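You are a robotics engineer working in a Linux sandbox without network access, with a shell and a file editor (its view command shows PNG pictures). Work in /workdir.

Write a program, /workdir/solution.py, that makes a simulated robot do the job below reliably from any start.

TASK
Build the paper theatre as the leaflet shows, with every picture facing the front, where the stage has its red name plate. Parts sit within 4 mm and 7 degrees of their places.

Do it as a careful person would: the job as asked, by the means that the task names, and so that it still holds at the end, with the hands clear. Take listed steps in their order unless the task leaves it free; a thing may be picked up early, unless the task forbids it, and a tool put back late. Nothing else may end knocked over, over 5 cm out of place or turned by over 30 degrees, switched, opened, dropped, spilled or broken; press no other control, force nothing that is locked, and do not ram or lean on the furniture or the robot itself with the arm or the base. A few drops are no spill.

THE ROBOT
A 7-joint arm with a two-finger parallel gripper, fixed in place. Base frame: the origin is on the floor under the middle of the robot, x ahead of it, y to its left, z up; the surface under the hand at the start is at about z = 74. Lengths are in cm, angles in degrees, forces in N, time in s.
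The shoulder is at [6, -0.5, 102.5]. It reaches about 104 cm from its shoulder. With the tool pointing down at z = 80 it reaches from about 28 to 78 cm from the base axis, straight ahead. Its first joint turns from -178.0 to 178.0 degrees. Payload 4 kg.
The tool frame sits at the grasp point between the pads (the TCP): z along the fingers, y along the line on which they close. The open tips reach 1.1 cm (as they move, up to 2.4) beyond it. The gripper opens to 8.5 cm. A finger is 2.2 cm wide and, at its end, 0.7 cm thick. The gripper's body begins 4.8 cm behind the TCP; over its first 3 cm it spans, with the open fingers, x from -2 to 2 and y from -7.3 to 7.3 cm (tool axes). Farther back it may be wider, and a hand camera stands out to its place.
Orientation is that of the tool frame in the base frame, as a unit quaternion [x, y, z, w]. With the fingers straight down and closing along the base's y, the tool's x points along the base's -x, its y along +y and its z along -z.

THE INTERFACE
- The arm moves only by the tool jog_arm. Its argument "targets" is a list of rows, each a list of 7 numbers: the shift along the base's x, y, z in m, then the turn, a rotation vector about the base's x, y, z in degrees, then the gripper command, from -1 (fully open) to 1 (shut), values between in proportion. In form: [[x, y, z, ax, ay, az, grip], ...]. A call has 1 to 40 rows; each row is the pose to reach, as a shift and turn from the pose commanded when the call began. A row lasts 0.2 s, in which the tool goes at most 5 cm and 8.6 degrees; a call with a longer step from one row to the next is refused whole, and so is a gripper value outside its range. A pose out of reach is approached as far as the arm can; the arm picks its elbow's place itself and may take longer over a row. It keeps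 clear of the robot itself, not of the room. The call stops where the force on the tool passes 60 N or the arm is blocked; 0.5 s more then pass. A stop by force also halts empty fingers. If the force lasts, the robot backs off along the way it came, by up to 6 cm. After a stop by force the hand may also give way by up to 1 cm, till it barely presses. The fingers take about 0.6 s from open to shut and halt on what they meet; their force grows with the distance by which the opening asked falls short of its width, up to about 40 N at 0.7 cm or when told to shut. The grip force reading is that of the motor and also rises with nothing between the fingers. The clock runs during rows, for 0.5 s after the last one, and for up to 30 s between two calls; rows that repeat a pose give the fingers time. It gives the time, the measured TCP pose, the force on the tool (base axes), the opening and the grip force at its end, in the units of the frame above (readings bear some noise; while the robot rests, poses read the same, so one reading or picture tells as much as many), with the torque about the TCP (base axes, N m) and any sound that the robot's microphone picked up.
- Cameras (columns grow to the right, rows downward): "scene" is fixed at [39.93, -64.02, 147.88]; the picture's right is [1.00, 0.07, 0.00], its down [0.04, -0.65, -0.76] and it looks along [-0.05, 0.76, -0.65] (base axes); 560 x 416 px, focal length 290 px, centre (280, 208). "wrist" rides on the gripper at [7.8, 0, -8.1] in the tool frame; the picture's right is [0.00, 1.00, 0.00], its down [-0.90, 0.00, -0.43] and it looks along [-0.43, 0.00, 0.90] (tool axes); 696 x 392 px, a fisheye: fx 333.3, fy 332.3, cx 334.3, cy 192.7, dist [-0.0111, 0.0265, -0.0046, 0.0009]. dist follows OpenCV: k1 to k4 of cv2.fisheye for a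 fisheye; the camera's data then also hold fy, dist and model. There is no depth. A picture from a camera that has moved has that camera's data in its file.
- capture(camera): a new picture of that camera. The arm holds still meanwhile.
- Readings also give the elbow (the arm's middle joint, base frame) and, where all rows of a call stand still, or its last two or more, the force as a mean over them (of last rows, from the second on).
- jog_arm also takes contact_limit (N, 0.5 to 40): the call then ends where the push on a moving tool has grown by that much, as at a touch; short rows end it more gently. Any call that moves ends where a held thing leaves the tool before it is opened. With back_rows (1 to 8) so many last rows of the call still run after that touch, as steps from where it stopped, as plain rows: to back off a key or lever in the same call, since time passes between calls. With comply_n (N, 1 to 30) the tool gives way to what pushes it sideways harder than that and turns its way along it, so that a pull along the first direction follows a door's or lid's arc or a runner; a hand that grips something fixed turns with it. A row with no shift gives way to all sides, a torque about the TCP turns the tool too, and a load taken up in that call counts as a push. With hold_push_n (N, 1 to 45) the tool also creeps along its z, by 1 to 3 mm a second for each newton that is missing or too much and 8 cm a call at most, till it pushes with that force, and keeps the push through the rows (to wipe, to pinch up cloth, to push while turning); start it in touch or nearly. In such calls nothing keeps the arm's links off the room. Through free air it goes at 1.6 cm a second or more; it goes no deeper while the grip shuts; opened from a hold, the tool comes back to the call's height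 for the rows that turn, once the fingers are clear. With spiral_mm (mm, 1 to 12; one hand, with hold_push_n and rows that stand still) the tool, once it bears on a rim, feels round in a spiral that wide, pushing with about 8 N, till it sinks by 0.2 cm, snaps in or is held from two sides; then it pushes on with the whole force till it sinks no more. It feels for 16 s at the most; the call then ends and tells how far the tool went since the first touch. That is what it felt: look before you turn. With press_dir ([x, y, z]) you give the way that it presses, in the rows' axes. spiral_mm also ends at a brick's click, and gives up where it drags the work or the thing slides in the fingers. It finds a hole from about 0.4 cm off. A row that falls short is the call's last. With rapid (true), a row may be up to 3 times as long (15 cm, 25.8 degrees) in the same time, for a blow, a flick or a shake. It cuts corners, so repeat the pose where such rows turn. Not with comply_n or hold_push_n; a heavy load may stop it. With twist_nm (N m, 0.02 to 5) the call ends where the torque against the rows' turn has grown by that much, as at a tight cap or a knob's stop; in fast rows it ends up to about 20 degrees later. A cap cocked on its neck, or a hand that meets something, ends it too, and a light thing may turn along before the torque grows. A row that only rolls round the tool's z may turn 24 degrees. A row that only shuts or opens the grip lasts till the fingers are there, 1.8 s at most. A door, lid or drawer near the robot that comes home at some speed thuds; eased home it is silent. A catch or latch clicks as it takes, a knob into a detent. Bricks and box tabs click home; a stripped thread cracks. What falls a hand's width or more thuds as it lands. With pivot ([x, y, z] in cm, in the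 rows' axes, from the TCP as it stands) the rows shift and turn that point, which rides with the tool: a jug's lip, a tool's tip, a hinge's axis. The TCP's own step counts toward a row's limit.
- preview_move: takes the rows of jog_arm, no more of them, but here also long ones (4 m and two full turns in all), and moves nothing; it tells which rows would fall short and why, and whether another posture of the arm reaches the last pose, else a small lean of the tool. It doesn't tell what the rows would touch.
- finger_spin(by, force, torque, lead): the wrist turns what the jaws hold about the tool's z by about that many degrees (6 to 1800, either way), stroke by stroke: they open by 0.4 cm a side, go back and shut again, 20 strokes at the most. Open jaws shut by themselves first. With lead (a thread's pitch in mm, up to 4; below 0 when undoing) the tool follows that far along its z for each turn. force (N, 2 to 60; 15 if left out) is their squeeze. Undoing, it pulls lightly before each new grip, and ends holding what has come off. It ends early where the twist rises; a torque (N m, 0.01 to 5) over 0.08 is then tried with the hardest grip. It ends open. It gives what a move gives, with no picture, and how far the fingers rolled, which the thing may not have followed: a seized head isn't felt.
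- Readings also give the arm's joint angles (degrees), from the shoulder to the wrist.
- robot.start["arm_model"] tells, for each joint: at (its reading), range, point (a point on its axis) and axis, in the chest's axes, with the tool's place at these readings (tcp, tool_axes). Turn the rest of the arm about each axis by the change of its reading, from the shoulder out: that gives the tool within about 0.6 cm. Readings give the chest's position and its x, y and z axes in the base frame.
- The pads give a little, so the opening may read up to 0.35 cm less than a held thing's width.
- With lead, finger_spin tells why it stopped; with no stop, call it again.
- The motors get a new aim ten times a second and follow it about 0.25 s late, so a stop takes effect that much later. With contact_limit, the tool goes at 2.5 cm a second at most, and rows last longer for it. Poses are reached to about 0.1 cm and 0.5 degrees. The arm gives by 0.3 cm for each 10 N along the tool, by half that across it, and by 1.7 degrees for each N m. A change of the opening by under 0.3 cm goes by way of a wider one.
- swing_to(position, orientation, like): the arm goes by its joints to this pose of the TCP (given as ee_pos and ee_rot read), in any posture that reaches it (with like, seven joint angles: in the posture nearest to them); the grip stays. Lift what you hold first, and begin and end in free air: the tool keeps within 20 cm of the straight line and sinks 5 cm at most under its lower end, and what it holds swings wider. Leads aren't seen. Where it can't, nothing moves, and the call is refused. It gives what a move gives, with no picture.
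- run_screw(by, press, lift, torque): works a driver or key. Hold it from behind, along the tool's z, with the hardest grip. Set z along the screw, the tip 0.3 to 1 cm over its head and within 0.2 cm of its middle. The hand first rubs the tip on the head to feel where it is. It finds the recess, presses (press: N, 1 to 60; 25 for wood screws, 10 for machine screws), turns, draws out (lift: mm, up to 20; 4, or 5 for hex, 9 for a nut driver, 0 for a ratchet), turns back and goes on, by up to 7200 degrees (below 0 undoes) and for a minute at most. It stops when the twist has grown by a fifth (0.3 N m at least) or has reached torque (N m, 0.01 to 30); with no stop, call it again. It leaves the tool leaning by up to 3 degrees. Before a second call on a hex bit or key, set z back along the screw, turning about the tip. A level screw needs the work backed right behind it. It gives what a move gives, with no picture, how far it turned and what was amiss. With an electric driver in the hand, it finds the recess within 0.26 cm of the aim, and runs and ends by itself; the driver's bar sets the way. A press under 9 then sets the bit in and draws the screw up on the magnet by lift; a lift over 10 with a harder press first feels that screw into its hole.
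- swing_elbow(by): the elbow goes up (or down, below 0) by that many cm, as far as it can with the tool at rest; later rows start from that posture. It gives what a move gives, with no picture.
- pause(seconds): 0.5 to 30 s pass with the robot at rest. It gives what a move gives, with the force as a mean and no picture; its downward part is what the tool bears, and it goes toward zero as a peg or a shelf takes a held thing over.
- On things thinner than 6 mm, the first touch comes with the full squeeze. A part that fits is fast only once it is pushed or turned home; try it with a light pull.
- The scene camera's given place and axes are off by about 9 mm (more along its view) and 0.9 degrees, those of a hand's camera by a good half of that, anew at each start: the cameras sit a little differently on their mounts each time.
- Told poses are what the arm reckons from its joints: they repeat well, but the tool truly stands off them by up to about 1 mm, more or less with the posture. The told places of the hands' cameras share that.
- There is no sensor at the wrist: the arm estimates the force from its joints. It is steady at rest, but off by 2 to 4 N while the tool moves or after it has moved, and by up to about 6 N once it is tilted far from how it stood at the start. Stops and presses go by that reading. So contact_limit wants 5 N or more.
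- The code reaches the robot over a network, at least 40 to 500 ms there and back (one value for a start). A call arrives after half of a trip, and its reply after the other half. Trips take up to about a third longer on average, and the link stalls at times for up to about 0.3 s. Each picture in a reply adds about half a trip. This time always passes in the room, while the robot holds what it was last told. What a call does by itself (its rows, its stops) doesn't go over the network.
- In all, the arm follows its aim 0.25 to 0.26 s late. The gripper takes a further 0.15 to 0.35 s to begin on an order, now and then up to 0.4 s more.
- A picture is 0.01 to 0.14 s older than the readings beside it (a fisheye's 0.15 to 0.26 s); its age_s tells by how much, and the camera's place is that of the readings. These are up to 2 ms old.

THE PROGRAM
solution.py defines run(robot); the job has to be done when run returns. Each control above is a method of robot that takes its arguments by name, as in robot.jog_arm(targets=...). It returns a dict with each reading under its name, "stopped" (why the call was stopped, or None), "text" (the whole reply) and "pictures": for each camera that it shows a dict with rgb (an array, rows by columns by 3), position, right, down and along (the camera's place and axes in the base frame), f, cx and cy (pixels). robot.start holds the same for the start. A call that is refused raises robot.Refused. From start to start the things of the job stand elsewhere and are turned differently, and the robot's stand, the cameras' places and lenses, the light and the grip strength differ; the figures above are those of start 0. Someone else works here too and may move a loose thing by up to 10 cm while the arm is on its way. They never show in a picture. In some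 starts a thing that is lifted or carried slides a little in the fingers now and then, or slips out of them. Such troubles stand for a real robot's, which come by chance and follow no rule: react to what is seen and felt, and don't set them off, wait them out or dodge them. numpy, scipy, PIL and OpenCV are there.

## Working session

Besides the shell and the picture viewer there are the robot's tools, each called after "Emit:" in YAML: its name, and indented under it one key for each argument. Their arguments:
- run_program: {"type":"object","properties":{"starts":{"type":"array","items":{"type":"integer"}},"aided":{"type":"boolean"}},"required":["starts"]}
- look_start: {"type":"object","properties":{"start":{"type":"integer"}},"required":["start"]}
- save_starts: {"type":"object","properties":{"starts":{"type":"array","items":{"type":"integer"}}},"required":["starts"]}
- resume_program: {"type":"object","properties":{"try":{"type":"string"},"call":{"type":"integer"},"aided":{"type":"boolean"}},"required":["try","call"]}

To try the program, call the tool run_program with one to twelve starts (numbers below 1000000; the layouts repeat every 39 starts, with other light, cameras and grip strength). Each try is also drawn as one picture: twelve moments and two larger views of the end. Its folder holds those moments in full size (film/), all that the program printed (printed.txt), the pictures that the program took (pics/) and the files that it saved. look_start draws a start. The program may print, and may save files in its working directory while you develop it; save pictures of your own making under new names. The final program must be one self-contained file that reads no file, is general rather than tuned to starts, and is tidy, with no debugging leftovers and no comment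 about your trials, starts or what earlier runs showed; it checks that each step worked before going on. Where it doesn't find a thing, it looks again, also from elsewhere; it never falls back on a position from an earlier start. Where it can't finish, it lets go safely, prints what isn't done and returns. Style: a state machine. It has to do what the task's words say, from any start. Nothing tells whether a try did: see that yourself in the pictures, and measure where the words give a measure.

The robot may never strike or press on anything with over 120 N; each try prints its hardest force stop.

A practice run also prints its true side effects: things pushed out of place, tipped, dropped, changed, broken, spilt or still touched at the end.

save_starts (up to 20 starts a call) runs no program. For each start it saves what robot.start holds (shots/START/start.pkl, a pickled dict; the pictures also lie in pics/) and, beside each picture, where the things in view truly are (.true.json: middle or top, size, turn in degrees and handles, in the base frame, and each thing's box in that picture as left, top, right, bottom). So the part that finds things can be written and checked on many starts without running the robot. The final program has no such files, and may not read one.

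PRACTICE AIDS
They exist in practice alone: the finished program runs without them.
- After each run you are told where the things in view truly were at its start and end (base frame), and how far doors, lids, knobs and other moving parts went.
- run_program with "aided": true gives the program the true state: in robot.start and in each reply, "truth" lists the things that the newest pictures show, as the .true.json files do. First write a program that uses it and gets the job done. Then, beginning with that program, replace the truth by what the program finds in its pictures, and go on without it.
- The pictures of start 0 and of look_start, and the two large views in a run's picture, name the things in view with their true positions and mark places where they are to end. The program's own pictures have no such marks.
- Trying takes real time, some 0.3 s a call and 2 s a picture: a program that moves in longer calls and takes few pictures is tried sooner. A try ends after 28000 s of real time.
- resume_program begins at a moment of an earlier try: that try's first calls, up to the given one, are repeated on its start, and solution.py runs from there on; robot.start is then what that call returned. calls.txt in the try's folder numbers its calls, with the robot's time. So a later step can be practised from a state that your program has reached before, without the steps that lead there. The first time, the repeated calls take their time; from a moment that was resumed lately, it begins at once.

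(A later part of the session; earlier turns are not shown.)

```bash
cd /workdir; cat src/f_plan.py src/f_stray.py
```

```text
# ------------------------------------------------------------------ planning


def skin(blocks, step):
    """Points on the faces of these blocks."""
    points = []
    for ranges in blocks:
        low, high = np.array(ranges).T
        grid = np.stack(np.meshgrid(*(np.linspace(a, b, int((b - a) / step) + 2) for a, b in ranges)), -1).reshape(-1, 3)
        points.append(grid[((grid == low) | (grid == high)).any(1)])
    return np.concatenate(points)


BODY = skin([PALM, *WRIST_BLOCKS], 1.4)
TIGHTEST = -0.14


@cache
def hand_cloud(opening):
    """Points on the hand, and the room that each of them needs."""
    blocks = finger_blocks(opening)
    tips = skin([block for block in blocks if block[2][1] > 0], 0.6)
    rest = np.concatenate([skin([block for block in blocks if block[2][1] <= 0], 1.2), BODY])
    return np.concatenate([tips, rest]), np.repeat([0.12, 0.6], [len(tips), len(rest)])


class Obstacles:
    """The table and the things on it, but for one; also these cards to come, in their seats."""

    def __init__(self, world, but, to_come=()):
        placed = world.solids(but=[but]) + [(card.solids[0], world.stage.pose @ card.seat) for card in to_come]
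        self.solids = [(solid, inv(T)) for solid, T in placed]
        corners = np.array([at(T, solid.corners) for solid, T in placed])
        self.low, self.high = corners.min(1) - 1.2, corners.max(1) + 1.2

    def clearance(self, T, opening):
        """The room, up to 0.6 cm, that the hand has to spare at this pose and on its way up from it."""
        cloud, room = hand_cloud(round(opening, 1))
        points = at(T, cloud)
        least = min((points[:, 2] - TABLE_Z - room).min(), 0.6)
        for i in np.flatnonzero(((points.min(0) < self.high) & (points.max(0) > self.low)).all(1)):
            solid, back = self.solids[i]
            near = np.flatnonzero(points[:, 2] < self.high[i, 2])
            near = near[((points[near, :2] > self.low[i, :2]) & (points[near, :2] < self.high[i, :2])).all(1)]
            if len(near) and least > TIGHTEST:
                swept = points[near] + np.array([[(0, 0, 0)], [(0, 0, 3)]])
                least = min(least, (solid.distance(at(back, swept)) - room[near]).min())
        return least


SLACKS = ((2.0, 0.0), (1.2, 0.3), (0.7, 1.0), (0.5, 2.0))
RELEASE_SLACKS = ((1.2, 0.0), (0.7, 0.5))
CARD_LEANS = (0, -1.5, 1.5)


class Grasp:
    """A way to hold a thing: the tool's pose in the thing's frame, and the width between the pads.
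    A skewed grasp comes in at a lean, and the pads turn the thing to themselves as they shut."""

    def __init__(self, tool, width, cost, skew=0, on_rim=False):
        self.tool, self.width, self.cost, self.on_rim = tool, width, cost, on_rim
        self.entry = pose(turn=(skew, 0, 0)) @ tool
        self.slacks = SLACKS[:1] if abs(skew) > 5 else SLACKS[:3] if on_rim else SLACKS


PAD = np.array([(x, 0, -z) for x in np.linspace(-0.99, 0.99, 10) for z in np.arange(0.1, 3.6, 0.2)])


def pinch(solid, frame, width, tip, pitch, side):
    """The tool in the x-z plane of `frame`, with the finger tips at `tip` there; also the pads' area on the solid."""
    tips = frame @ pose((tip[0], 0, tip[1]), (0, pitch, 0)) @ pose(turn=(0, 0, side)) @ DOWN
    area = 0.044 * (solid.distance(at(inv(solid.place) @ tips, PAD)) < 0).sum()
    return tips @ pose((0, 0, -tip_reach(width))), area


def face_grasps(card, turns=(0,), skews=CARD_LEANS):
    """Grasps on a card's faces, round the edge that is uppermost when it is turned so in its plane; the best first."""
    solid, grasps = card.solids[0], []
    for turn in turns:
        frame = pose(turn=(0, turn, 0))
        corners, centre = at(inv(frame), solid.corners), at(inv(frame), card.spots.mean(0))
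        low, high = corners.min(0), corners.max(0)
        heights = np.arange(high[2], low[2], -0.05)
        span = max((high[0] - low[0]) / 2 - 1.4, 0.5)
        for x in (low[0] + high[0]) / 2 + np.linspace(-span, span, 2 * int(np.ceil(span)) + 1):
            top = heights[(solid.distance(at(frame, [(x, 0, z) for z in heights])) < 0).argmax()]
            for pitch, depth, side in product((0, -15, 15, -30, 30, -45, 45), (3.2, 2.5, 1.8, 4.0, 5.0), (0, 180)):
                tip = np.array((x, top)) - depth * heading(90 - pitch)
                tool, area = pinch(solid, frame, CARD_THICKNESS, tip, pitch, side)
                if area > 2.2 and solid.distance(at(tool, BODY)).min() > 1.0:
                    cost = max(4.6 - area, 0) + 0.3 * abs(x - centre[0]) + abs(pitch) / 15 + 0.4 * abs(depth - 3.2)
                    grasps += [Grasp(tool, CARD_THICKNESS, cost + min(abs(skew), 1.5 + abs(skew) / 10), skew) for skew in skews]
    return sorted(grasps, key=lambda grasp: grasp.cost)


def beam_grasps(beam):
    """Grasps from each of a beam's four long sides, the best first."""
    solid, grasps = beam.solids[0], []
    for roll in (0, 90, 180, 270):
        narrow = roll % 180 == 0
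        width, height = BEAM_SIZE[1:] if narrow else BEAM_SIZE[:0:-1]
        frame = pose(turn=(roll, 0, 0))
        for x, pitch, gap, side in product((-6.4, -5.4, -4.0, -2.6, -1.6, 0, 1.5, 4.0, 5.4, 6.4),
                                           (0, -15, 15, -30, 30, -45, 45),
                                           (0.2, 0.6, 1.2) if narrow else (0.2, 0.85), (0, 180)):
            tip = (x, gap - height / 2 + 1.1 * abs(np.sin(np.radians(pitch))))
            tool, area = pinch(solid, frame, width, tip, pitch, side)
            cost = max(3.2 - area, 0) + 0.2 * abs(x + 1.0) + abs(pitch) / 15
            if area > 0.6:
                grasps += [Grasp(tool, width, cost + abs(skew) / 5, skew)
                           for skew in ((0, -12, 12, -24, 24) if narrow and gap > 1 else (0,))]
    return sorted(grasps, key=lambda grasp: grasp.cost)


STEEPNESS = 0.6


def downward(T):
    return T[2, 2] < -STEEPNESS


def berth(T, width, slacks, obstacles):
    """The cost of having the tool at this pose, and the opening that suits it."""
    effort = max(strain(T), strain(raised(T, 2.0))) if downward(T) else np.inf
    best = (np.inf, 0)
    for slack, cost in slacks if np.isfinite(effort) else ():
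        if cost < best[0]:
            room = obstacles.clearance(T, width + slack)
            if room > TIGHTEST and effort > 0:
                room = min(room, *(obstacles.clearance(P, width + slack) for P in plumb_line(T, T[2, 3] + 12)))
            if room > TIGHTEST:
                best = min(best, (cost + 12 * max(0.5 - room, 0) ** 2, width + slack))
    return effort + best[0], best[1]


def backed_off(thing, T, width):
    """The tool drawn back along its fingers till their tips are clear of the thing."""
    between = skin([((-1.1, 1.1), (-width / 2, width / 2), (-2.0, 2.4))], 0.4)
    while thing.solids[0].distance(at(inv(thing.pose) @ T, between)).min() < 0.9:
        T = T @ pose((0, 0, -0.25))
    return T


class Goal:
    """A pose for a thing in the frame of a carrier, how far it sinks into a slot there, and what it costs."""

    def __init__(self, carrier, local, depth=0.0, cost=0.0, final=False):
        self.carrier, self.local, self.depth, self.cost, self.final = carrier, local, depth, cost, final
        self.berths = {}

    @property
    def pose(self):
        return self.carrier.pose @ self.local

    def berth(self, grasp, obstacles):
        if grasp not in self.berths:
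            self.berths[grasp] = berth(self.pose @ grasp.tool, grasp.width, RELEASE_SLACKS, obstacles)
        return self.berths[grasp]


class Transfer:
    """One pick and place."""

    def __init__(self, thing, grasp, goal, openings, cost):
        self.thing, self.grasp, self.goal, self.cost = thing, grasp, goal, cost
        self.pick_opening, self.release_opening = openings


def best_transfer(world, thing, goals, start=None, limit=60.0):
    """The easiest way to bring a thing, from its pose or from another, to one of the goals, if there is one."""
    if not goals:
        return None
    obstacles, best = Obstacles(world, thing), None
    start, goals = thing.pose if start is None else start, sorted(goals, key=lambda goal: goal.cost)
    pointing = np.array([(grasp.entry[:3, 2], grasp.tool[:3, 2]) for grasp in thing.grasps])
    suited = pointing[:, 1] @ np.array([goal.pose[2, :3] for goal in goals]).T < -STEEPNESS
    for i in np.flatnonzero((pointing[:, 0] @ start[2, :3] < -STEEPNESS) & suited.any(1)):
        grasp, ends = thing.grasps[i], [goals[k] for k in np.flatnonzero(suited[i])]
        if grasp.cost + ends[0].cost >= limit:
            continue
        pick, pick_opening = berth(start @ grasp.entry, grasp.width, grasp.slacks, obstacles)
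        for goal in ends:
            if grasp.cost + pick + goal.cost < limit:
                place, release_opening = goal.berth(grasp, obstacles)
                if grasp.cost + pick + goal.cost + place < limit:
                    limit = grasp.cost + pick + goal.cost + place
                    best = Transfer(thing, grasp, goal, (pick_opening, release_opening), limit)
    return best


def card_seats(world, card):
    return [Goal(world.stage, card.seat @ pose(turn=(lean, 0, 0)), card.seat_depth, abs(lean), True) for lean in CARD_LEANS]


def beam_seat(side):
    return flat(side * BEAM_X, BEAM_Y, BEAM_Z, 90)


def posture(T):
    return "upright" if T[2, 2] > 0.8 else "on end" if abs(T[2, 0]) > 0.8 else "fallen"


def onward_cost(beam, T, obstacles):
    """How hard it would be to take a beam from this pose in a way that brings it nearer to its seat."""
    best, fallen = 30.0, posture(T) == "fallen"
    for grasp in beam.grasps:
        detour = 0 if (abs(grasp.tool[0, 2]) > 0.6 if fallen else downward(grasp.tool)) else 8.0
        if grasp.cost + detour < best and (fallen or not detour):
            best = min(best, grasp.cost + detour + berth(T @ grasp.entry, grasp.width, grasp.slacks, obstacles)[0])
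    return best


UPRIGHT = [np.eye(4)]
ON_END = [pose(turn=(0, 90, 0)), pose(turn=(0, -90, 0))]


def free_spots(world, beam, turns):
    """Goals for a beam, turned in one of these ways, on the boards where they have the most room."""
    obstacles, spots = Obstacles(world, beam, [card for card in world.cards[:-1] if card.carrier is not world.stage]), []
    solids = [(solid, back) for solid, back in obstacles.solids if solid.high[2] != BOARD_SIZE[2]]
    axis = np.array([(x, 0, 0) for x in np.linspace(-7, 7, 15)])
    for board, turn, yaw in product(world.boards.values(), turns, (0, 90, 180, 270)):
        R = pose(turn=(0, 0, yaw)) @ turn
        half = np.abs(R[:3, :3]) @ BEAM_SIZE / 2
        spans = np.array(BOARD_SIZE[:2]) / 2 - half[:2] - 1.2
        places = np.array(list(product(*(np.linspace(-span, span, int(span / 0.4) + 1) for span in spans),
                                       [BOARD_SIZE[2] + half[2]])))
        points = at(board.pose, places[:, None] + at(R, axis))
        room = np.min([solid.distance(at(back, points)).min(1) for solid, back in solids], axis=0)
        for _ in range(3):
            best = room.argmax()
            if room[best] > 2.0:
                spot = Goal(board, pose(places[best]) @ R)
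                spot.cost = onward_cost(beam, spot.pose, obstacles) + 4.0 / min(room[best], 6.0)
                spots.append(spot)
            room[np.linalg.norm(places - places[best], axis=1) < 6] = 0
    return [spot for spot in spots if spot.cost < 15]


def beam_aside(world, beam, may_stand):
    """The next step toward having a beam upright on a free spot.  A fallen one gets there by way of its end."""
    if posture(beam.pose) != "fallen":
        return best_transfer(world, beam, free_spots(world, beam, UPRIGHT))
    rolled = pose(turn=(90 * round(np.degrees(np.arctan2(*beam.pose[2, 1:3])) / 90), 0, 0))
    return (may_stand and best_transfer(world, beam, free_spots(world, beam, ON_END))
            or best_transfer(world, beam, free_spots(world, beam, [rolled])))


def beam_onward(world, beam, seats):
    """The next step toward having a beam in one of these seats."""
    direct = None
    if posture(beam.pose) == "upright":
        direct = best_transfer(world, beam, [Goal(world.stage, seat, NOTCH_DEPTH, final=True) for seat in seats])
    if direct and (direct.cost < 4.5 or beam.carrier is not None):
        return direct
    return beam_aside(world, beam, True) or direct


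def hemmed_in(world, beam, card):
    """Whether a beam lies on the stage, or would be much harder to take once this card stands there."""
    if (np.abs((inv(world.stage.pose) @ beam.pose)[:2, 3]) < np.array(STAGE_SIZE[:2]) / 2).all():
        return True
    now, later = (onward_cost(beam, beam.pose, Obstacles(world, beam, to_come)) for to_come in ([], [card]))
    return later > max(now + 1.5, 4.5)


# ------------------------------------------------------------------ planning for a card that has fallen

REGRIP = 6.0


def runs(row):
    """The start and end of each stretch of True in a row."""
    return np.flatnonzero(np.diff(row, prepend=False, append=False)).reshape(-1, 2)


def rim_grasps(card):
    """Grasps across a card, from rim to rim, with the finger tips level with its far face or beyond it.
    The pads' corners get a better bite on a thin rim than their ends do."""
    solid, grasps, cell = card.solids[0], [], 0.05
    ticks = np.arange(-14, 14, cell)
    grid = np.stack(np.meshgrid(ticks, ticks, [0], indexing="ij"), -1)[:, :, 0]
    for face, turn, pitch, beyond in product(card.faces, (0, 90), (0, -28, 28, -40, 40, -50, 50), (0, 0.5, 1.1)):
        frame = face @ pose(turn=(0, 0, turn))
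        material, centre = solid.inplane(at(frame, grid)) < 0, at(inv(frame), card.spots.mean(0))
        height = 1.1 * abs(np.sin(np.radians(pitch))) - CARD_THICKNESS - beyond
        on_pad = at(inv(pose((0, 0, height), (0, pitch, 0))), grid[:, 0] * (1, 0, 0) - (0, 0, 0.05))
        touching = np.flatnonzero((np.abs(on_pad[:, 0]) < 1.1) & (on_pad[:, 2] > 0))
        half, middle = len(touching) // 2, ticks[touching].mean()
        for row in range(40, len(ticks) - 40, 8):
            before, here, after = (runs(material[i - half:i + half + 1].any(0)) for i in (row - 5, row, row + 5))
            if not len(before) == len(here) == len(after) or (here[1:, 0] - here[:-1, 1] < 2.5 / cell).any():
                continue
            for ends, slant in zip(ticks[here], cell * np.maximum(abs(before - here), abs(after - here)).max(1)):
                width = ends[1] - ends[0]
                if 1.5 < width < 7.0 and slant < 0.11:
                    cost = (1.5 + 20 * slant + 0.3 / (half * cell + 0.1) + (0 if beyond else max(40 - abs(pitch), 0) / 5)
                            + 0.1 * np.hypot(ticks[row] - centre[0], ends.mean() - centre[1]))
                    centred = frame @ pose((0, ends.mean(), 0))
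                    tools = [pinch(solid, centred, width, (ticks[row] - middle, height), pitch, side)[0] for side in (0, 180)]
                    grasps += [Grasp(tool, width, cost, on_rim=True) for tool in tools
                               if solid.distance(at(tool, BODY[::5])).min() > 1.0]
    return grasps


@cache
def stray_grasps(card):
    grasps = face_grasps(card, (0, 90, 180, 270), (*CARD_LEANS, -12, 12, -24, 24)) + rim_grasps(card)
    return sorted(grasps, key=lambda grasp: grasp.cost)


def stands(world, card, turns):
    """Goals with a card, turned so in its plane, in an empty slot.  The stage's slots have wider mouths."""
    obstacles, goals = world.solids(but=[card]), []
    for (slot, carrier, owner), turn, facing in product(world.slots(), turns, (0, 180)):
        R = pose(turn=(0, 0, facing)) @ pose(turn=(0, turn, 0))
        outline = at(R, card.outline[:, 0])
        sunk = outline[:, 2] < outline[:, 2].min() + slot.depth - 0.05
        left, right = outline[sunk, 0].min(), outline[sunk, 0].max()
        if owner is card and not turn:
            local = (card.seat if carrier is world.stage else card.rack) @ R
        elif (owner is card or owner.carrier is not carrier) and right - left < slot.length - (0.3 if turn else 0):
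            local = slot.floor @ pose((-(left + right) / 2, 0, -outline[:, 2].min())) @ R
        else:
            continue
        above = at(carrier.pose @ local, card.outline[outline[:, 2] > outline[:, 2].min() + slot.depth + 0.7, 0])
        if all(solid.distance(at(inv(T), above)).min() > 0.6 for solid, T in obstacles):
            goals.append(Goal(carrier, local, slot.depth, (0.0 if carrier is world.stage else 3.0) + (2.0 if turn else 0.0)))
    return goals


def flat_spots(world, card):
    """Goals with a card lying flat on the stage, a board or empty holders, far from all that stands."""
    cell, low = 0.25, Plan.LOW
    size = tuple(((Plan.HIGH - low) / cell).astype(int)[::-1])
    ground, free = np.zeros(size, np.float32), np.ones(size, np.uint8)
    for thing in world.things:
        for solid, T in thing.placed_solids() if thing is not card and thing.pose is not None else ():
            corners = at(T, solid.corners)
            hull = cv2.convexHull(((corners[:, :2] - low) / cell).astype(np.int32))
            cv2.fillConvexPoly(*((ground, hull, corners[:, 2].max()) if thing in world.slabs else (free, hull, 0)))
    room, bumps = cv2.distanceTransform(free, cv2.DIST_L2, 5) * cell, cv2.dilate(ground, np.ones((5, 5), np.uint8))
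    places = low + cell * np.argwhere(ground[::4, ::4].T) * 4
    ways, goals = np.array([heading(angle) for angle in range(0, 360, 45)]), []
    for yaw in range(0, 360, 30):
        R = pose(turn=(0, 0, yaw)) @ pose(turn=(-90 * np.sign(-card.pose[2, 1] or 1), 0, 0)) @ pose(-card.spots.mean(0))
        spots = at(R, card.spots[::1 + len(card.spots) // 150])[:, :2]
        column, row = ((places[:, None] + spots - low) / cell).astype(int).clip(0, np.array(size[::-1]) - 1).T
        top = bumps[row, column].max(0)
        borne = ground[row, column] > top - 0.05
        steady = np.where(borne[..., None], (spots @ ways.T)[:, None], 0).max(0).min(1) > 0.8
        space = np.minimum(room[row, column].min(0), 9.0) * steady + 0.01 * borne.mean(0)
        for _ in range(3):
            best = space.argmax()
            if space[best] > 1.5:
                goals.append(Goal(world.table, pose((*places[best], top[best] + CARD_THICKNESS / 2)) @ R, cost=1.0))
            space[np.linalg.norm(places - places[best], axis=1) < 7] = 0
    return goals


def stray_onward(world, card):
    """The next step toward having a fallen card in its seat: there at once, or to where it can be taken better."""
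    card.grasps, goals = stray_grasps(card), card_seats(world, card)
    for regrips, stops in enumerate((stands(world, card, (0,)), stands(world, card, (90, -90)), flat_spots(world, card))):
        best = best_transfer(world, card, goals)
        if best and best.cost < (regrips + 2) * REGRIP:
            return best
        onward = [best_transfer(world, card, goals, stop.pose, 40.0) for stop in stops]
        goals += [Goal(stop.carrier, raised(stop.local, drop), stop.depth, stop.cost + REGRIP + rest.cost + drop)
                  for stop, rest in zip(stops, onward) if rest for drop in ((0, 0.5) if stop.depth else (0, 0.5, 1.1))]
    return best_transfer(world, card, goals)


def card_onward(world, card):
    if card.carrier is not card.board:
        return stray_onward(world, card)
    return best_transfer(world, card, card_seats(world, card))


# ------------------------------------------------------------------ the order of the steps


def next_transfer(world):
    """The next pick and place in the leaflet's order, or one that clears the way for it."""
    card, *later = [card for card in world.cards[:-1] if card.carrier is not world.stage] or [world.crest]
    loose = [beam for beam in world.beams if beam.carrier is not world.stage]
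    if card is world.crest and loose and card.pose[2, 3] > TABLE_Z + WING_TOP:
        return best_transfer(world, card, [Goal(card.board, card.rack, HOLDER_HEIGHT)])
    if card is world.crest and loose:
        taken = [np.sign(beam.local[0, 3]) for beam in world.beams if beam not in loose]
        seats = [beam_seat(side) for side in (-1, 1) if side not in taken]
        loose.sort(key=lambda beam: beam.carrier is None)
        return next(filter(None, (beam_onward(world, beam, seats) for beam in loose)), None)
    untouched = sorted((beam for beam in loose if beam.carrier is None),
                       key=lambda beam: np.linalg.norm((beam.pose - card.pose)[:2, 3]))
    early = (beam_aside(world, beam, False) for beam in untouched if hemmed_in(world, beam, card))
    in_the_way = (beam_aside(world, beam, False) for beam in untouched)
    out_of_turn = (card_onward(world, other) for other in later)
    return next(filter(None, early), None) or card_onward(world, card) or next(filter(None, chain(in_the_way, out_of_turn)), None)
```

```bash
cd /workdir; sed -n 1,290p src/g_job.py
```

```text
# ------------------------------------------------------------------ the job


class Unfinished(Exception):
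    """The job cannot go on."""


class Moved(Exception):
    """A thing is not where it was seen before."""


def camera_pose(eye, yaw, lean=(0, 0)):
    """The tool's pose that puts the wrist camera at this place."""
    T = tool_pose((0, 0, 0), yaw, lean)
    return pose(np.asarray(eye) - at(T, told_mount()[:3, 3])) @ T


def round_shoulder(radius, angle, z):
    return np.append(SHOULDER[:2] + radius * heading(angle), z)


def middle_of(thing):
    return at(thing.pose @ thing.solids[0].place, thing.solids[0].corners).mean(0)[:2]


SURVEYS = [[camera_pose(round_shoulder(36, angle, 126), angle - 25) for angle in (62, 36, 10, -18)],
           [camera_pose(round_shoulder(33, angle, 114), angle - 15) for angle in (-35, -10, 15, 40, 65)],
           [camera_pose(round_shoulder(46, angle, 126), angle - 180, 25 * heading(angle)) for angle in (62, 36, 10, -18)]]
SEARCH_GRID = [round_shoulder(radius, angle, 0)[:2] for radius in (45, 63) for angle in range(-40, 61, 20)]

# Where to aim at one try after another: along a slot and across it.
CARD_AIMS = [(0, 0), (0, 0), (0, 0.15), (0, -0.15), (0.45, 0), (-0.45, 0), (0.9, 0), (-0.9, 0), (0, 0.32), (0, -0.32),
             (1.35, 0), (-1.35, 0), (0.45, 0.15), (-0.45, 0.15), (0.45, -0.15), (-0.45, -0.15), (0, 0.5), (0, -0.5)]
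CREST_AIMS = [(0, 0), (0, 0), (0, 0.12), (0, -0.12), (0.3, 0), (-0.3, 0), (0, 0), (0, 0.25), (0, -0.25)]
BEAM_AIMS = [(0, 0), (0, 0.22), (0, -0.22), (0, 0.22), (0, -0.22), (0.15, 0.45), (-0.15, -0.45), (0, 0)]

# A card's way into a slot's mouth: across it, and over its rim.
WIGGLE = [(0, 0.1), (0, -0.03), (0.11, -0.1), (-0.11, -0.2), (0.11, -0.3), (0, -0.42)]


class Job:
    """The state machine.  Each state is a method that does its step, checks it and returns the next state."""

    def __init__(self, robot):
        self.arm, self.world = Arm(robot), World()
        for card in self.world.cards:
            card.grasps = face_grasps(card)
        first, second = self.world.beams
        first.grasps = second.grasps = beam_grasps(first)
        self.views, self.tries = [], Counter()
        self.lost = {}
        self.calibrated = self.goal_seen = False
        self.transfer = self.held = self.origin = self.failure = None
        self.misses = 0

    # ---------------------------------------------------------- getting about

    def count(self, what, limit):
        """Counts a try and gives how many came before it.  Too many end the job."""
        self.tries[what] += 1
        if self.tries[what] > limit:
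            raise Unfinished(f"could not {what}")
        return self.tries[what] - 1

    def safe_height(self, T):
        """The TCP's height at which the hand, turned like this, and its load pass over everything."""
        world, tops = self.world, [TABLE_Z + 14.0]
        for solid, place in world.solids(but=[world.leaflet, self.held]):
            tops.append(at(place, solid.corners)[:, 2].max())
        points = hand_cloud(2.0)[0]
        if self.held:
            points = np.concatenate([points, at(self.held.local, self.held.solids[0].corners)])
        return max(tops) + 2.5 + T[2, 3] - at(T, points)[:, 2].min()

    def overhead(self, T):
        """The way from a pose straight up to the safe height."""
        line = plumb_line(T, self.safe_height(T)) or [within_reach(T, 0.5)]
        return plumb_line(T, self.safe_height(line[-1])) or line

    def travel(self, T):
        """Climbs, and crosses over to above this pose."""
        climb, end = self.overhead(self.arm.pose), self.overhead(T)[-1]
        self.arm.move(*climb, climb[-1], end)
        self.arm.lift_elbow()

    def descend(self, T):
        line = [P for P in plumb_line(T, self.arm.pose[2, 3] - 1.0)[::-1] if P[2, 3] > T[2, 3] + 1.0]
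        self.arm.move(*line, within_reach(T))

    def withdraw(self):
        """Takes the hand up and back toward the robot."""
        here = self.arm.pose
        home = turned_like(here, round_shoulder(42, bearing(here), max(here[2, 3], 96)))
        self.travel(home)
        self.arm.move(raised(home, max(112 - home[2, 3], 0)))

    def look_round(self, place):
        """Pictures of a place from all sides.  They also set right the stage and the boards near it."""
        arm, world, views = self.arm, self.world, []
        obstacles, yaws = Obstacles(world, self.held), bearing(tool_pose((*place, 97), 0)) - np.arange(30, 360, 60)
        for yaw in yaws if arm.reading["joint angles"][6] > 0 else yaws[::-1]:
            T = self.overhead(camera_pose((*(place - 13 * heading(yaw)), TABLE_Z + 32), yaw))[-1]
            while obstacles.clearance(within_reach(T, 0.6), FULL_OPENING) < 0.55:
                T = raised(T, 2.0)
            if not views:
                self.travel(T)
                if not self.held:
                    arm.set_fingers(FULL_OPENING)
            arm.move(within_reach(T, 0.6))
            views.append(arm.look())
        for slab in world.slabs:
            if np.linalg.norm(middle_of(slab) - place) < 30:
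                found = refit(world, slab, views, 1.0)
                if convincing(found):
                    slab.put(found.pose)
        return views

    def locate(self, slab, view, focus):
        """Corrects the pose of the stage or a board by a picture, and tells whether that showed it."""
        for shift in (0, 2.5):
            found = refit(self.world, slab, [view], shift, focus)
            if convincing(found):
                slab.put(found.pose)
                return True
        return False

    # ---------------------------------------------------------- getting to know the table

    def survey(self):
        attempt = self.count("find all the parts", 2 * len(SURVEYS))
        first, *others = SURVEYS[attempt % len(SURVEYS)]
        self.withdraw()
        self.arm.set_fingers(0)
        self.arm.swing(first)
        self.arm.move(first)
        self.views = [self.arm.look()] + self.views[:4 * bool(attempt % len(SURVEYS))]
        for T in others:
            self.arm.move(T)
            self.views.insert(0, self.arm.look())
        return self.find_parts if self.calibrated else self.calibrate_camera

    def calibrate_camera(self):
        arm, world, stage, close = self.arm, self.world, self.world.stage, []
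        found = find_slab(world, stage, self.views, calibrated=False)
        if found.match < 0.55:
            return self.survey
        stage.put(found.pose)
        x, y = stage.pose[:2, 3]
        angle = bearing(tool_pose((x, y, 90), 0))
        self.travel(tool_pose((x, y, 93), angle - 45))
        for z, opening, yaws in ((93, FULL_OPENING, (-45, -135, -225, -315)), (84, 1.0, (-315, -225, -135, -45))):
            arm.set_fingers(opening)
            for yaw in yaws:
                arm.move(within_reach(tool_pose((x, y, z), angle + yaw), 0.6))
                close.append(arm.look())
                if len(close) == 4 and find_slab(world, stage, close, calibrated=False).match < 0.5:
                    return self.survey
        found = calibrate(arm.mount, world.edges(stage), stage.pose, close + self.views, world.hiders(stage))
        if found.match < 0.62:
            arm.mount[:] = told_mount()
            return self.survey
        stage.put(found.pose)
        self.views += close[:4]
        self.calibrated = True
        return self.find_parts

    def find_parts(self):
        world, views = self.world, self.views
        for slab in world.slabs:
            found = Fit(None) if slab.pose is None else refit(world, slab, nearest(views, slab.pose[:3, 3], 3), 2.0)
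            if not convincing(found):
                found = find_slab(world, slab, views)
            if found.match < 0.48:
                return self.survey
            slab.put(raised(found.pose, TABLE_Z - found.pose[2, 3]))
        world.leaflet.put(find_leaflet(world, views).pose)
        for beam in world.beams:
            if beam.pose is None:
                found = find_beam(world, beam, views)
                if found.match < 0.4:
                    return self.survey
                beam.put(found.pose)
        return self.choose

    # ---------------------------------------------------------- picking up

    def choose(self):
        if self.failure:
            return self.finish
        if self.lost:
            return self.search
        if all(part.carrier is self.world.stage for part in self.world.parts):
            return self.inspect
        self.transfer = next_transfer(self.world)
        if self.transfer:
            return self.approach
        self.count("find room for the hand at the next part", 2)
        for part in self.world.parts:
            if part.carrier in (None, self.world.table):
                self.lose(part)
        return self.search if self.lost else self.survey

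    def sight(self, thing, views):
        """Corrects the pose of the thing to be picked up by the latest pictures."""
        world = self.world
        if thing in world.beams:
            found = refit_beam(world, thing, views)
            if not convincing(found, 0.4):
                raise Moved(thing)
            thing.put(found.pose, thing.carrier)
        elif thing.carrier is world.table:
            found = refit_stray(world, thing, views, (0.3, 0.1, 0.3, 0.5, 3.0, 0.5))
            if convincing(found, 0.6):
                thing.put(found.pose, thing.carrier)
        elif not self.locate(thing.carrier, views[-1], thing.local[:3, 3]):
            raise Moved(thing.carrier)

    def approach(self):
        thing, grasp, arm = self.transfer.thing, self.transfer.grasp, self.arm
        self.count(f"pick up the {thing.name}", 16)
        planned = thing.pose
        self.travel(planned @ grasp.entry)
        arm.set_fingers(self.transfer.pick_opening)
        views = [arm.look()]
        self.sight(thing, views)
        if displacement(thing, thing.pose, planned) > 1.0:
            return self.choose
        T = thing.pose @ grasp.entry
        if thing.carrier is self.world.table:
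            self.descend(backed_off(thing, T, self.transfer.pick_opening))
        else:
            self.descend(raised(T, top_of(thing) + 1.0 - at(T, (0, 0, 2.4))[2]))
        self.sight(thing, views + [arm.look()])
        return self.grip

    def grip(self):
        thing, grasp, arm = self.transfer.thing, self.transfer.grasp, self.arm
        T, tips = thing.pose @ grasp.entry, (0, 0, 2.0)
        back = arm.pose[:3, 3] - T[:3, 3] if thing.carrier is self.world.table else (0, 0, arm.pose[2, 3] - T[2, 3])
        way = [arm.followable(within_reach(pose(part * np.array(back)) @ T), tips) for part in (0.85, 0.4, 0)]
        if grasp.on_rim:
            least, most = self.pinch_rims(way), grasp.width + 1.0
        elif arm.feel(*way):
            arm.set_fingers(0)
            least, most = 0.45 * grasp.width, grasp.width + 0.35
        else:
            raise Blocked()
        if not least < arm.width < most:
            arm.set_fingers(max(self.transfer.pick_opening, arm.width + 0.8))
            self.distrust_grasp()
            raise Moved(thing)
        shift = (inv(arm.pose) @ T)[:3, 3] * (1, 0, 1)
        self.origin, self.held, self.misses = (thing.carrier, thing.local, arm.pose), thing, 0
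        thing.carrier, thing.local, arm.least_width = arm, pose(shift) @ inv(grasp.tool), least
        return self.lift

    def pinch_rims(self, way):
        """Finds the ground by touch and shuts the fingers gently along it.  Gives the least width that shows a hold."""
        arm, width, T = self.arm, self.transfer.grasp.width, way[-1]
        arm.feel(*way, raised(T, -0.8), limit=7.0, step=0.25)
        if arm.pose[2, 3] > T[2, 3] + 0.3:
            raise Blocked()
        growth = (tip_reach(width) - tip_reach(arm.width)) * -T[2, 2]
        arm.move(raised(arm.pose, max(growth - 0.04, T[2, 3] - 0.3 - arm.pose[2, 3], 0)))
        arm.set_fingers(width + 0.35, width + 0.35)
        for opening in (width - 0.45, width - 0.77, width - 1.09):
            arm.set_fingers(*[opening] * 3)
            if arm.width > opening + 0.15:
                break
        return opening + 0.08

    def distrust_grasp(self):
        """Has a loose card taken in another way next time."""
        thing, failed = self.transfer.thing, self.transfer.grasp
        for grasp in thing.grasps if thing.carrier is self.world.table else ():
            if np.linalg.norm((grasp.tool - failed.tool)[:3, 3]) < 0.7:
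                grasp.cost += 2.5

    def lift(self):
        arm, (carrier, place, _) = self.arm, self.origin
        arm.move(within_reach(raised(arm.pose, 2.0)), step=0.5)
        view = arm.look()
        if carrier in self.world.slabs and self.held in self.world.cards:
            found = refit(self.world, carrier, [view], focus=place[:3, 3])
            if found.match < 0.35 or found.pose[2, 3] > TABLE_Z + 0.6:
                return self.lower_back
        return self.carry if self.check_hold(view) and self.hold_suits() else self.lower_back
```

```bash
cd /workdir; sed -n 290,570p src/g_job.py; cat z_dev.py; cat rings.py
```

```text
    def check_hold(self, view):
        """Corrects how the held thing sits in the hand, where the camera can see that.  Tells whether all is well."""
        thing = self.held
        if thing in self.world.cards and not self.transfer.grasp.on_rim:
            return True
        found = refit_held(self.world, thing, view)
        if found.match > 0.45:
            thing.local = inv(view.tool) @ found.pose
        return found.match > 0.36 or self.tries[f"pick up the {thing.name}"] % 3 == 0

    def hold_suits(self):
        """Whether the hand has room at the goal, with the thing held as it is."""
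        transfer, tool = self.transfer, inv(self.held.local)
        change = inv(transfer.grasp.tool) @ tool
        if np.linalg.norm(change[:3, 3]) < 0.8 and np.linalg.norm(turn_of(change)) < 8:
            return True
        obstacles = Obstacles(self.world, self.held)
        cost, opening = berth(transfer.goal.pose @ tool, transfer.grasp.width, RELEASE_SLACKS, obstacles)
        transfer.release_opening = opening or transfer.release_opening
        return np.isfinite(cost)

    # ---------------------------------------------------------- setting down

    def target(self):
        """Where the held thing is to go, in its carrier's frame, as things stand and after the misses so far."""
        world, goal, local = self.world, self.transfer.goal, self.transfer.goal.local
        if self.held is world.crest and goal.final:
            left, right = sorted((at(beam.local, (BEAM_SLOT, 0, 0)) for beam in world.beams), key=lambda slot: slot[0])
            between = flat(*(left + right)[:2] / 2, 0, np.degrees(np.arctan2(*(right - left)[1::-1])))
            local = between @ pose(-local[:3, 3] * (1, 1, 0)) @ local
        return pose((*self.aims()[self.misses], 0)) @ local

    def aims(self):
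        return BEAM_AIMS if self.held in self.world.beams else CREST_AIMS if self.held is self.world.crest else CARD_AIMS

    def tool_at(self, local, height=0.0):
        """The tool's pose that has the held thing this high over a pose in its carrier's frame."""
        T = raised(self.transfer.goal.carrier.pose @ local @ inv(self.held.local), height)
        return self.arm.followable(within_reach(T), self.held.local[:3, 3])

    def look_at_goal(self):
        goal, view = self.transfer.goal, self.arm.look()
        self.check_hold(view)
        self.goal_seen = goal.carrier is self.world.table or self.locate(goal.carrier, view, goal.local[:3, 3])
        if goal.final:
            follow_beams(self.world, view)

    def carry(self):
        goal = self.transfer.goal
        self.travel(goal.pose @ inv(self.held.local))
        self.look_at_goal()
        if goal.depth and not self.goal_seen and self.count(f"see where the {self.held.name} goes", 12) % 2 == 0:
            raise Moved(goal.carrier)
        if not self.hold_suits():
            return self.put_back
        self.descend(self.tool_at(self.target(), goal.depth + 3.0))
        return self.align

    def align(self):
        depth = self.transfer.goal.depth
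        for gap in (0.8, 0.35) if depth else (0.8,):
            self.look_at_goal()
            if not self.arm.feel(self.tool_at(self.target(), depth + gap)):
                return self.note_miss if depth else self.release
        self.look_at_goal()
        return self.insert if depth else self.set_down

    def set_down(self):
        self.arm.feel(self.tool_at(self.target(), -0.4), limit=6.0, step=0.25)
        return self.release

    def insert(self):
        arm, thing, goal, target = self.arm, self.held, self.transfer.goal, self.target()
        beam, corners = thing in self.world.beams, thing.solids[0].corners
        way = [self.tool_at(pose((0, across, 0)) @ target, goal.depth + height) for across, height in WIGGLE if not beam]
        arm.feel(*way, self.tool_at(target, -0.1), limit=11.0, step=0.25)
        if beam:
            self.check_hold(arm.look())
        gaps = (at(thing.pose, corners) - at(goal.carrier.pose @ target, corners))[:, 2]
        if gaps.mean() > max(goal.depth - 0.6, 0.35) or beam and gaps.max() > 0.65:
            return self.gather if beam else self.note_miss
        if goal.final and (beam or thing is self.world.crest):
            arm.feel(self.tool_at(goal.local, max(gaps.mean(), 0) + 0.1), step=0.15)
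        return self.release

    def gather(self):
        """The beam rests on a card that leans.  It drags the cards' tops toward where it aims next."""
        (_, now), (_, ahead) = BEAM_AIMS[self.misses], BEAM_AIMS[(self.misses + 1) % len(BEAM_AIMS)]
        way = (ahead + 0.25 * np.sign(ahead) - now) * self.world.stage.pose[:3, 1]
        self.arm.feel(pose(way) @ self.arm.pose, step=0.2)
        return self.note_miss

    def note_miss(self):
        arm, transfer = self.arm, self.transfer
        arm.move(within_reach(raised(arm.pose, 2.2)), step=0.7)
        self.misses += 1
        if self.misses == len(self.aims()):
            return self.put_back
        if not self.goal_seen:
            return self.carry
        unseen = self.held in self.world.cards and not transfer.grasp.on_rim
        return self.gauge if unseen and self.misses % 5 == 1 else self.align

    def gauge(self):
        """Touches down beside the slot, to learn how far the card has slid in the fingers."""
        arm, card, goal = self.arm, self.held, self.transfer.goal
        beside, surface = pose((0, -0.55, 0)) @ self.target(), goal.pose[2, 3] + goal.depth
        arm.feel(self.tool_at(beside, card.pose[2, 3] - goal.pose[2, 3]))
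        if not arm.feel(self.tool_at(beside, goal.depth - 1.0), limit=7.0, step=0.25):
            card.put(raised(card.pose, surface - card.pose[2, 3]), arm)
        arm.move(self.tool_at(beside, goal.depth + 1.5), step=0.7)
        return self.align

    def let_go(self, opening, carrier, local):
        """Opens the fingers in two steps, so that the thing stays as it stands, and lifts them clear of it."""
        arm, thing = self.arm, self.held
        self.held, arm.least_width = None, 0.0
        loose = max(arm.width, self.transfer.grasp.width) + 0.35
        thing.carrier, thing.local = carrier, local
        arm.set_fingers(loose, loose, loose, max(opening, loose + 0.35))
        if self.transfer.grasp.on_rim:
            arm.move(within_reach(backed_off(thing, arm.pose, arm.width)), step=1.0)
        arm.move(*plumb_line(arm.pose, max(top_of(thing) + 4.5, arm.pose[2, 3] + 1.0)), step=2.0)

    def release(self):
        world, transfer, thing = self.world, self.transfer, self.held
        self.let_go(transfer.release_opening, transfer.goal.carrier, transfer.goal.local)
        if self.origin[0] is world.table or thing in world.cards and not transfer.goal.final:
            return self.lose(thing)
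        return self.verify if transfer.goal.final else self.choose

    def verify(self):
        arm, world, stage, thing = self.arm, self.world, self.world.stage, self.transfer.thing
        near_side = np.sign(at(inv(stage.pose), SHOULDER)[:2] - thing.local[:2, 3])
        aside = near_side * ((5, 0) if thing in world.beams else (0, 8))
        for place in (thing.local[:2, 3] + aside, thing.local[:2, 3] - aside):
            self.travel(turned_like(arm.pose, at(stage.pose, (*place, 16))))
            view = arm.look()
            self.locate(stage, view, (*place, 8))
            found = refit_seated(world, thing, [view])
            if found.count > 12 and found.match > 0.55:
                thing.put(found.pose, stage)
                follow_beams(world, view)
                return self.choose
        return self.lose(thing)

    # ---------------------------------------------------------- mishaps

    def lose(self, thing, places=()):
        """Has a thing searched for: at these places or where it should be, and then all over the table."""
        places = list(places) or [middle_of(thing)]
        self.lost[thing] = places + sorted(SEARCH_GRID, key=lambda place: np.linalg.norm(place - places[0]))
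        return self.search

    def search(self):
        world, (thing, places) = self.world, next(iter(self.lost.items()))
        if not places:
            raise Unfinished(f"could not find the {thing.name}")
        self.count(f"keep track of the {thing.name}", 40)
        place = places.pop(0)
        found = find_again(world, thing, self.look_round(place), place)
        if found.match < 0.5:
            return self.search
        if thing in world.slabs:
            thing.put(found.pose)
        else:
            settle(world, thing, found.pose)
        if np.linalg.norm(middle_of(thing) - place) > 9:
            places.insert(0, middle_of(thing))
            return self.search
        del self.lost[thing]
        return self.carry if self.held else self.choose

    def note_slip(self):
        """The thing has fallen somewhere on the way from where it was taken."""
        thing, self.held = self.held, None
        here, origin = self.arm.pose[:2, 3], self.origin[2][:2, 3]
        length = np.linalg.norm(origin - here)
        thing.put(None)
        self.lost.clear()
        places = [here + unit(origin - here) * min(back, length) for back in np.arange(4, length + 18, 18)]
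        return self.lose(thing, places + [self.transfer.goal.pose[:2, 3]])

    def retreat(self):
        """After a touch where none was expected, the hand goes up and the step is begun anew."""
        arm = self.arm
        self.count("move freely", 10)
        if not self.held and arm.width < 1.0:
            arm.set_fingers(1.2)
        arm.move(within_reach(raised(arm.pose, 2.0)), step=1.0)
        if self.lost:
            return self.search
        if self.held:
            return self.carry
        if not self.transfer:
            return self.survey
        thing = self.transfer.thing
        self.distrust_grasp()
        return self.lose(thing.board if thing in self.world.cards and thing.carrier is thing.board else thing)

    def put_back(self):
        """Takes the held thing back to where it was picked up."""
        self.travel(self.origin[2])
        self.descend(raised(self.origin[2], 4.0))
        return self.lower_back

    def lower_back(self):
        thing, (carrier, local, tool) = self.held, self.origin
        self.arm.feel(tool, limit=8.0, step=0.35)
        self.let_go(self.transfer.pick_opening, carrier, local)
        self.lose(thing)
        return self.choose

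    # ---------------------------------------------------------- the end

    def inspect(self):
        """A last look from all round, at the parts that only rest on others.  One that is off is set anew."""
        world = self.world
        self.count("keep the roof on", 3)
        views = self.look_round(middle_of(world.stage))
        for part in (*world.beams, world.crest):
            found = find_again(world, part, views, middle_of(part))
            if found.match < 0.5:
                self.lose(part, [middle_of(world.stage)])
            else:
                settle(world, part, found.pose)
        return self.finish if all(part.carrier is world.stage for part in world.parts) and not self.lost else self.choose

    def give_up(self):
        """Puts back what is held or, failing that, lets go of it where it touches something."""
        arm = self.arm
        self.lost.clear()
        self.tries["give up"] += 1
        if self.held and self.tries["give up"] == 1:
            return self.put_back
        if self.held:
            self.held.put(None)
            self.held, arm.least_width = None, 0.0
            arm.feel(raised(arm.pose, TABLE_Z + 2.4 - arm.pose[2, 3]), limit=6.0)
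            arm.set_fingers(arm.width + 1.5)
        return self.finish

    def finish(self):
        world = self.world
        try:
            self.withdraw()
        except (Blocked, self.arm.robot.Refused):
            print("The hand could not be taken clear.")
        left = [part.name for part in world.parts if part.carrier is not world.stage]
        if self.failure:
            print(f"Stopped: {self.failure}. Not in place: {', '.join(left) or 'nothing that is known'}.")
        else:
            print("The theatre is built.")

    def work(self, state):
        while state:
            try:
                state = state()
            except Slipped:
                state = self.note_slip
            except Moved as moved:
                state = self.lose(*moved.args)
            except (Blocked, self.arm.robot.Refused):
                state = self.retreat
            except Unfinished as reason:
                self.failure = self.failure or reason
                state = self.give_up


def run(robot):
    job = Job(robot)
    job.work(job.survey)


# ---- development only
import pickle as _pickle, time as _time, sys as _sys, traceback as _tb
_LOG = []; _LAST = [None]
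def _state():
    f = _sys._getframe(); names = []
    while f:
        if isinstance(f.f_locals.get('self'), Job) and f.f_code.co_name != 'work': names.append(f.f_code.co_name); job = f.f_locals['self']
        f = f.f_back
    if names: _LAST[:] = [job]
    return (names[-1] if names else ''), _LAST[0]
def _tname(job): return job.transfer.thing.name if job.transfer else ''
class Logged:
    def __init__(s, robot):
        s.r = robot; s.start = robot.start; s.Refused = robot.Refused; s.state = robot.start; s.n = globals().get('_N0', 0)
    def __getattr__(s, name):
        f = getattr(s.r, name)
        def call(**kw):
            s.n += 1
            tag, job = _state()
            try: r = f(**kw)
            except s.Refused as why:
                print('<%d %s refused %s>' % (s.n, tag, str(why)[:90])); s.n -= 1; raise
            e = dict(n=s.n, call=name, tag=tag, thing=_tname(job), cpu=_time.process_time(), lost=[t.name for t in job.lost])
            tr = job.transfer
            if tr: e['tr'] = dict(tool=tr.grasp.tool, entry=tr.grasp.entry, width=tr.grasp.width, rim=tr.grasp.on_rim, goal=tr.goal.local, carrier=tr.goal.carrier.name, depth=tr.goal.depth, final=tr.goal.final, cost=tr.cost, openings=(tr.pick_opening, tr.release_opening), misses=job.misses)
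            if name == 'capture':
                p = r['pictures'][kw['camera']]
                e.update(camera=kw['camera'], lens={k: v for k, v in p.items() if k != 'rgb'}, truth=r.get('truth'), mount=job.arm.mount.copy(),
                         belief={t.name: (t.local, getattr(t.carrier, 'name', 'arm' if t.carrier else None)) for t in job.world.things})
            elif name != 'preview_move':
                s.state = {k: v for k, v in r.items() if k not in ('pictures', 'truth')}; e['kw'] = kw
                if r.get('stopped') and 'as was asked' not in r['stopped']: print('[%d %s %s %s]' % (s.n, tag, e['thing'][:9], 'LEFT' if 'left the' in r['stopped'] else r['stopped'][:60]), end='')
            e['state'] = {k: v for k, v in s.state.items() if k not in ('pictures', 'truth', 'arm_model')}
            if tag in ('survey', 'search', 'retreat', 'put_back', 'lower_back', 'note_miss', 'give_up') and _LOG and _LOG[-1]['tag'] != tag:
                if tag == 'note_miss': print('m' if job.misses else '<%d miss %s>' % (s.n, e['thing'][:9]), end='')
                else: print('<%d %s>%s %s>' % (s.n, _LOG[-1]['tag'], tag, (e['lost'] or [e['thing']])[0][:9]), end='')
            _LOG.append(e)
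            return r
        return call
_run = run
def run(robot):
    try:
        _run(Logged(robot))
    except Exception:
        print(_tb.format_exc()[-450:])
    _pickle.dump(_LOG, open('log.pkl', 'wb'))
    print('clock', _LOG[-1]['state']['clock'], 'cpu %.0f' % _time.process_time(), 'calls', len(_LOG))
# all rings of search pictures in the logs, with the triangulated edges cached
from t20 import *
from drops import cases
def all_rings(pats):
    for pat in pats:
        for d in sorted(glob.glob('/workdir/runs/'+pat)):
            run=os.path.basename(d)
            if not os.path.exists(d+'/log.pkl'): continue
            L,C=runlog(run); S=[e for e in C if e['tag']=='search' and e.get('lost')]
            while len(S)>=6:
                R,S=S[:6],S[6:]
                if R[0]['lost'][0] in ('stage','figure board','scenery board') or R[-1]['truth'] is None: continue
                yield run,R[0]['lost'][0],R
def ring_scene(R,name):
    W=cap_world(R[-1]); V=[cap_view(e) for e in R]; place=np.mean([v.camera[:2,3] for v in V],0)
    for slab in W.slabs:
        if np.linalg.norm(middle_of(slab)-place)<30:
            f=refit(W,slab,V,1.0)
            if convincing(f): slab.put(f.pose)
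    th=W.by[name]; th.put(None); return W,V,th,place
def truths(R,name):
    nm=RN.get(name) or ('roof beam' if 'beam' in name else name.split()[1]+' wing')
    return [t for e in R for t in e['truth'] if t['name']==nm]
if __name__=='__main__':
    out={}
    for run,name,R in list(all_rings(sys.argv[2:]))[int(sys.argv[1])::2]:
        W,V,th,place=ring_scene(R,name); out[run,R[0]['n']]=stray_edges(W,V,place,22.0)
    pickle.dump(out,open('v/edges%s.pkl'%sys.argv[1],'wb')); print(len(out))
```

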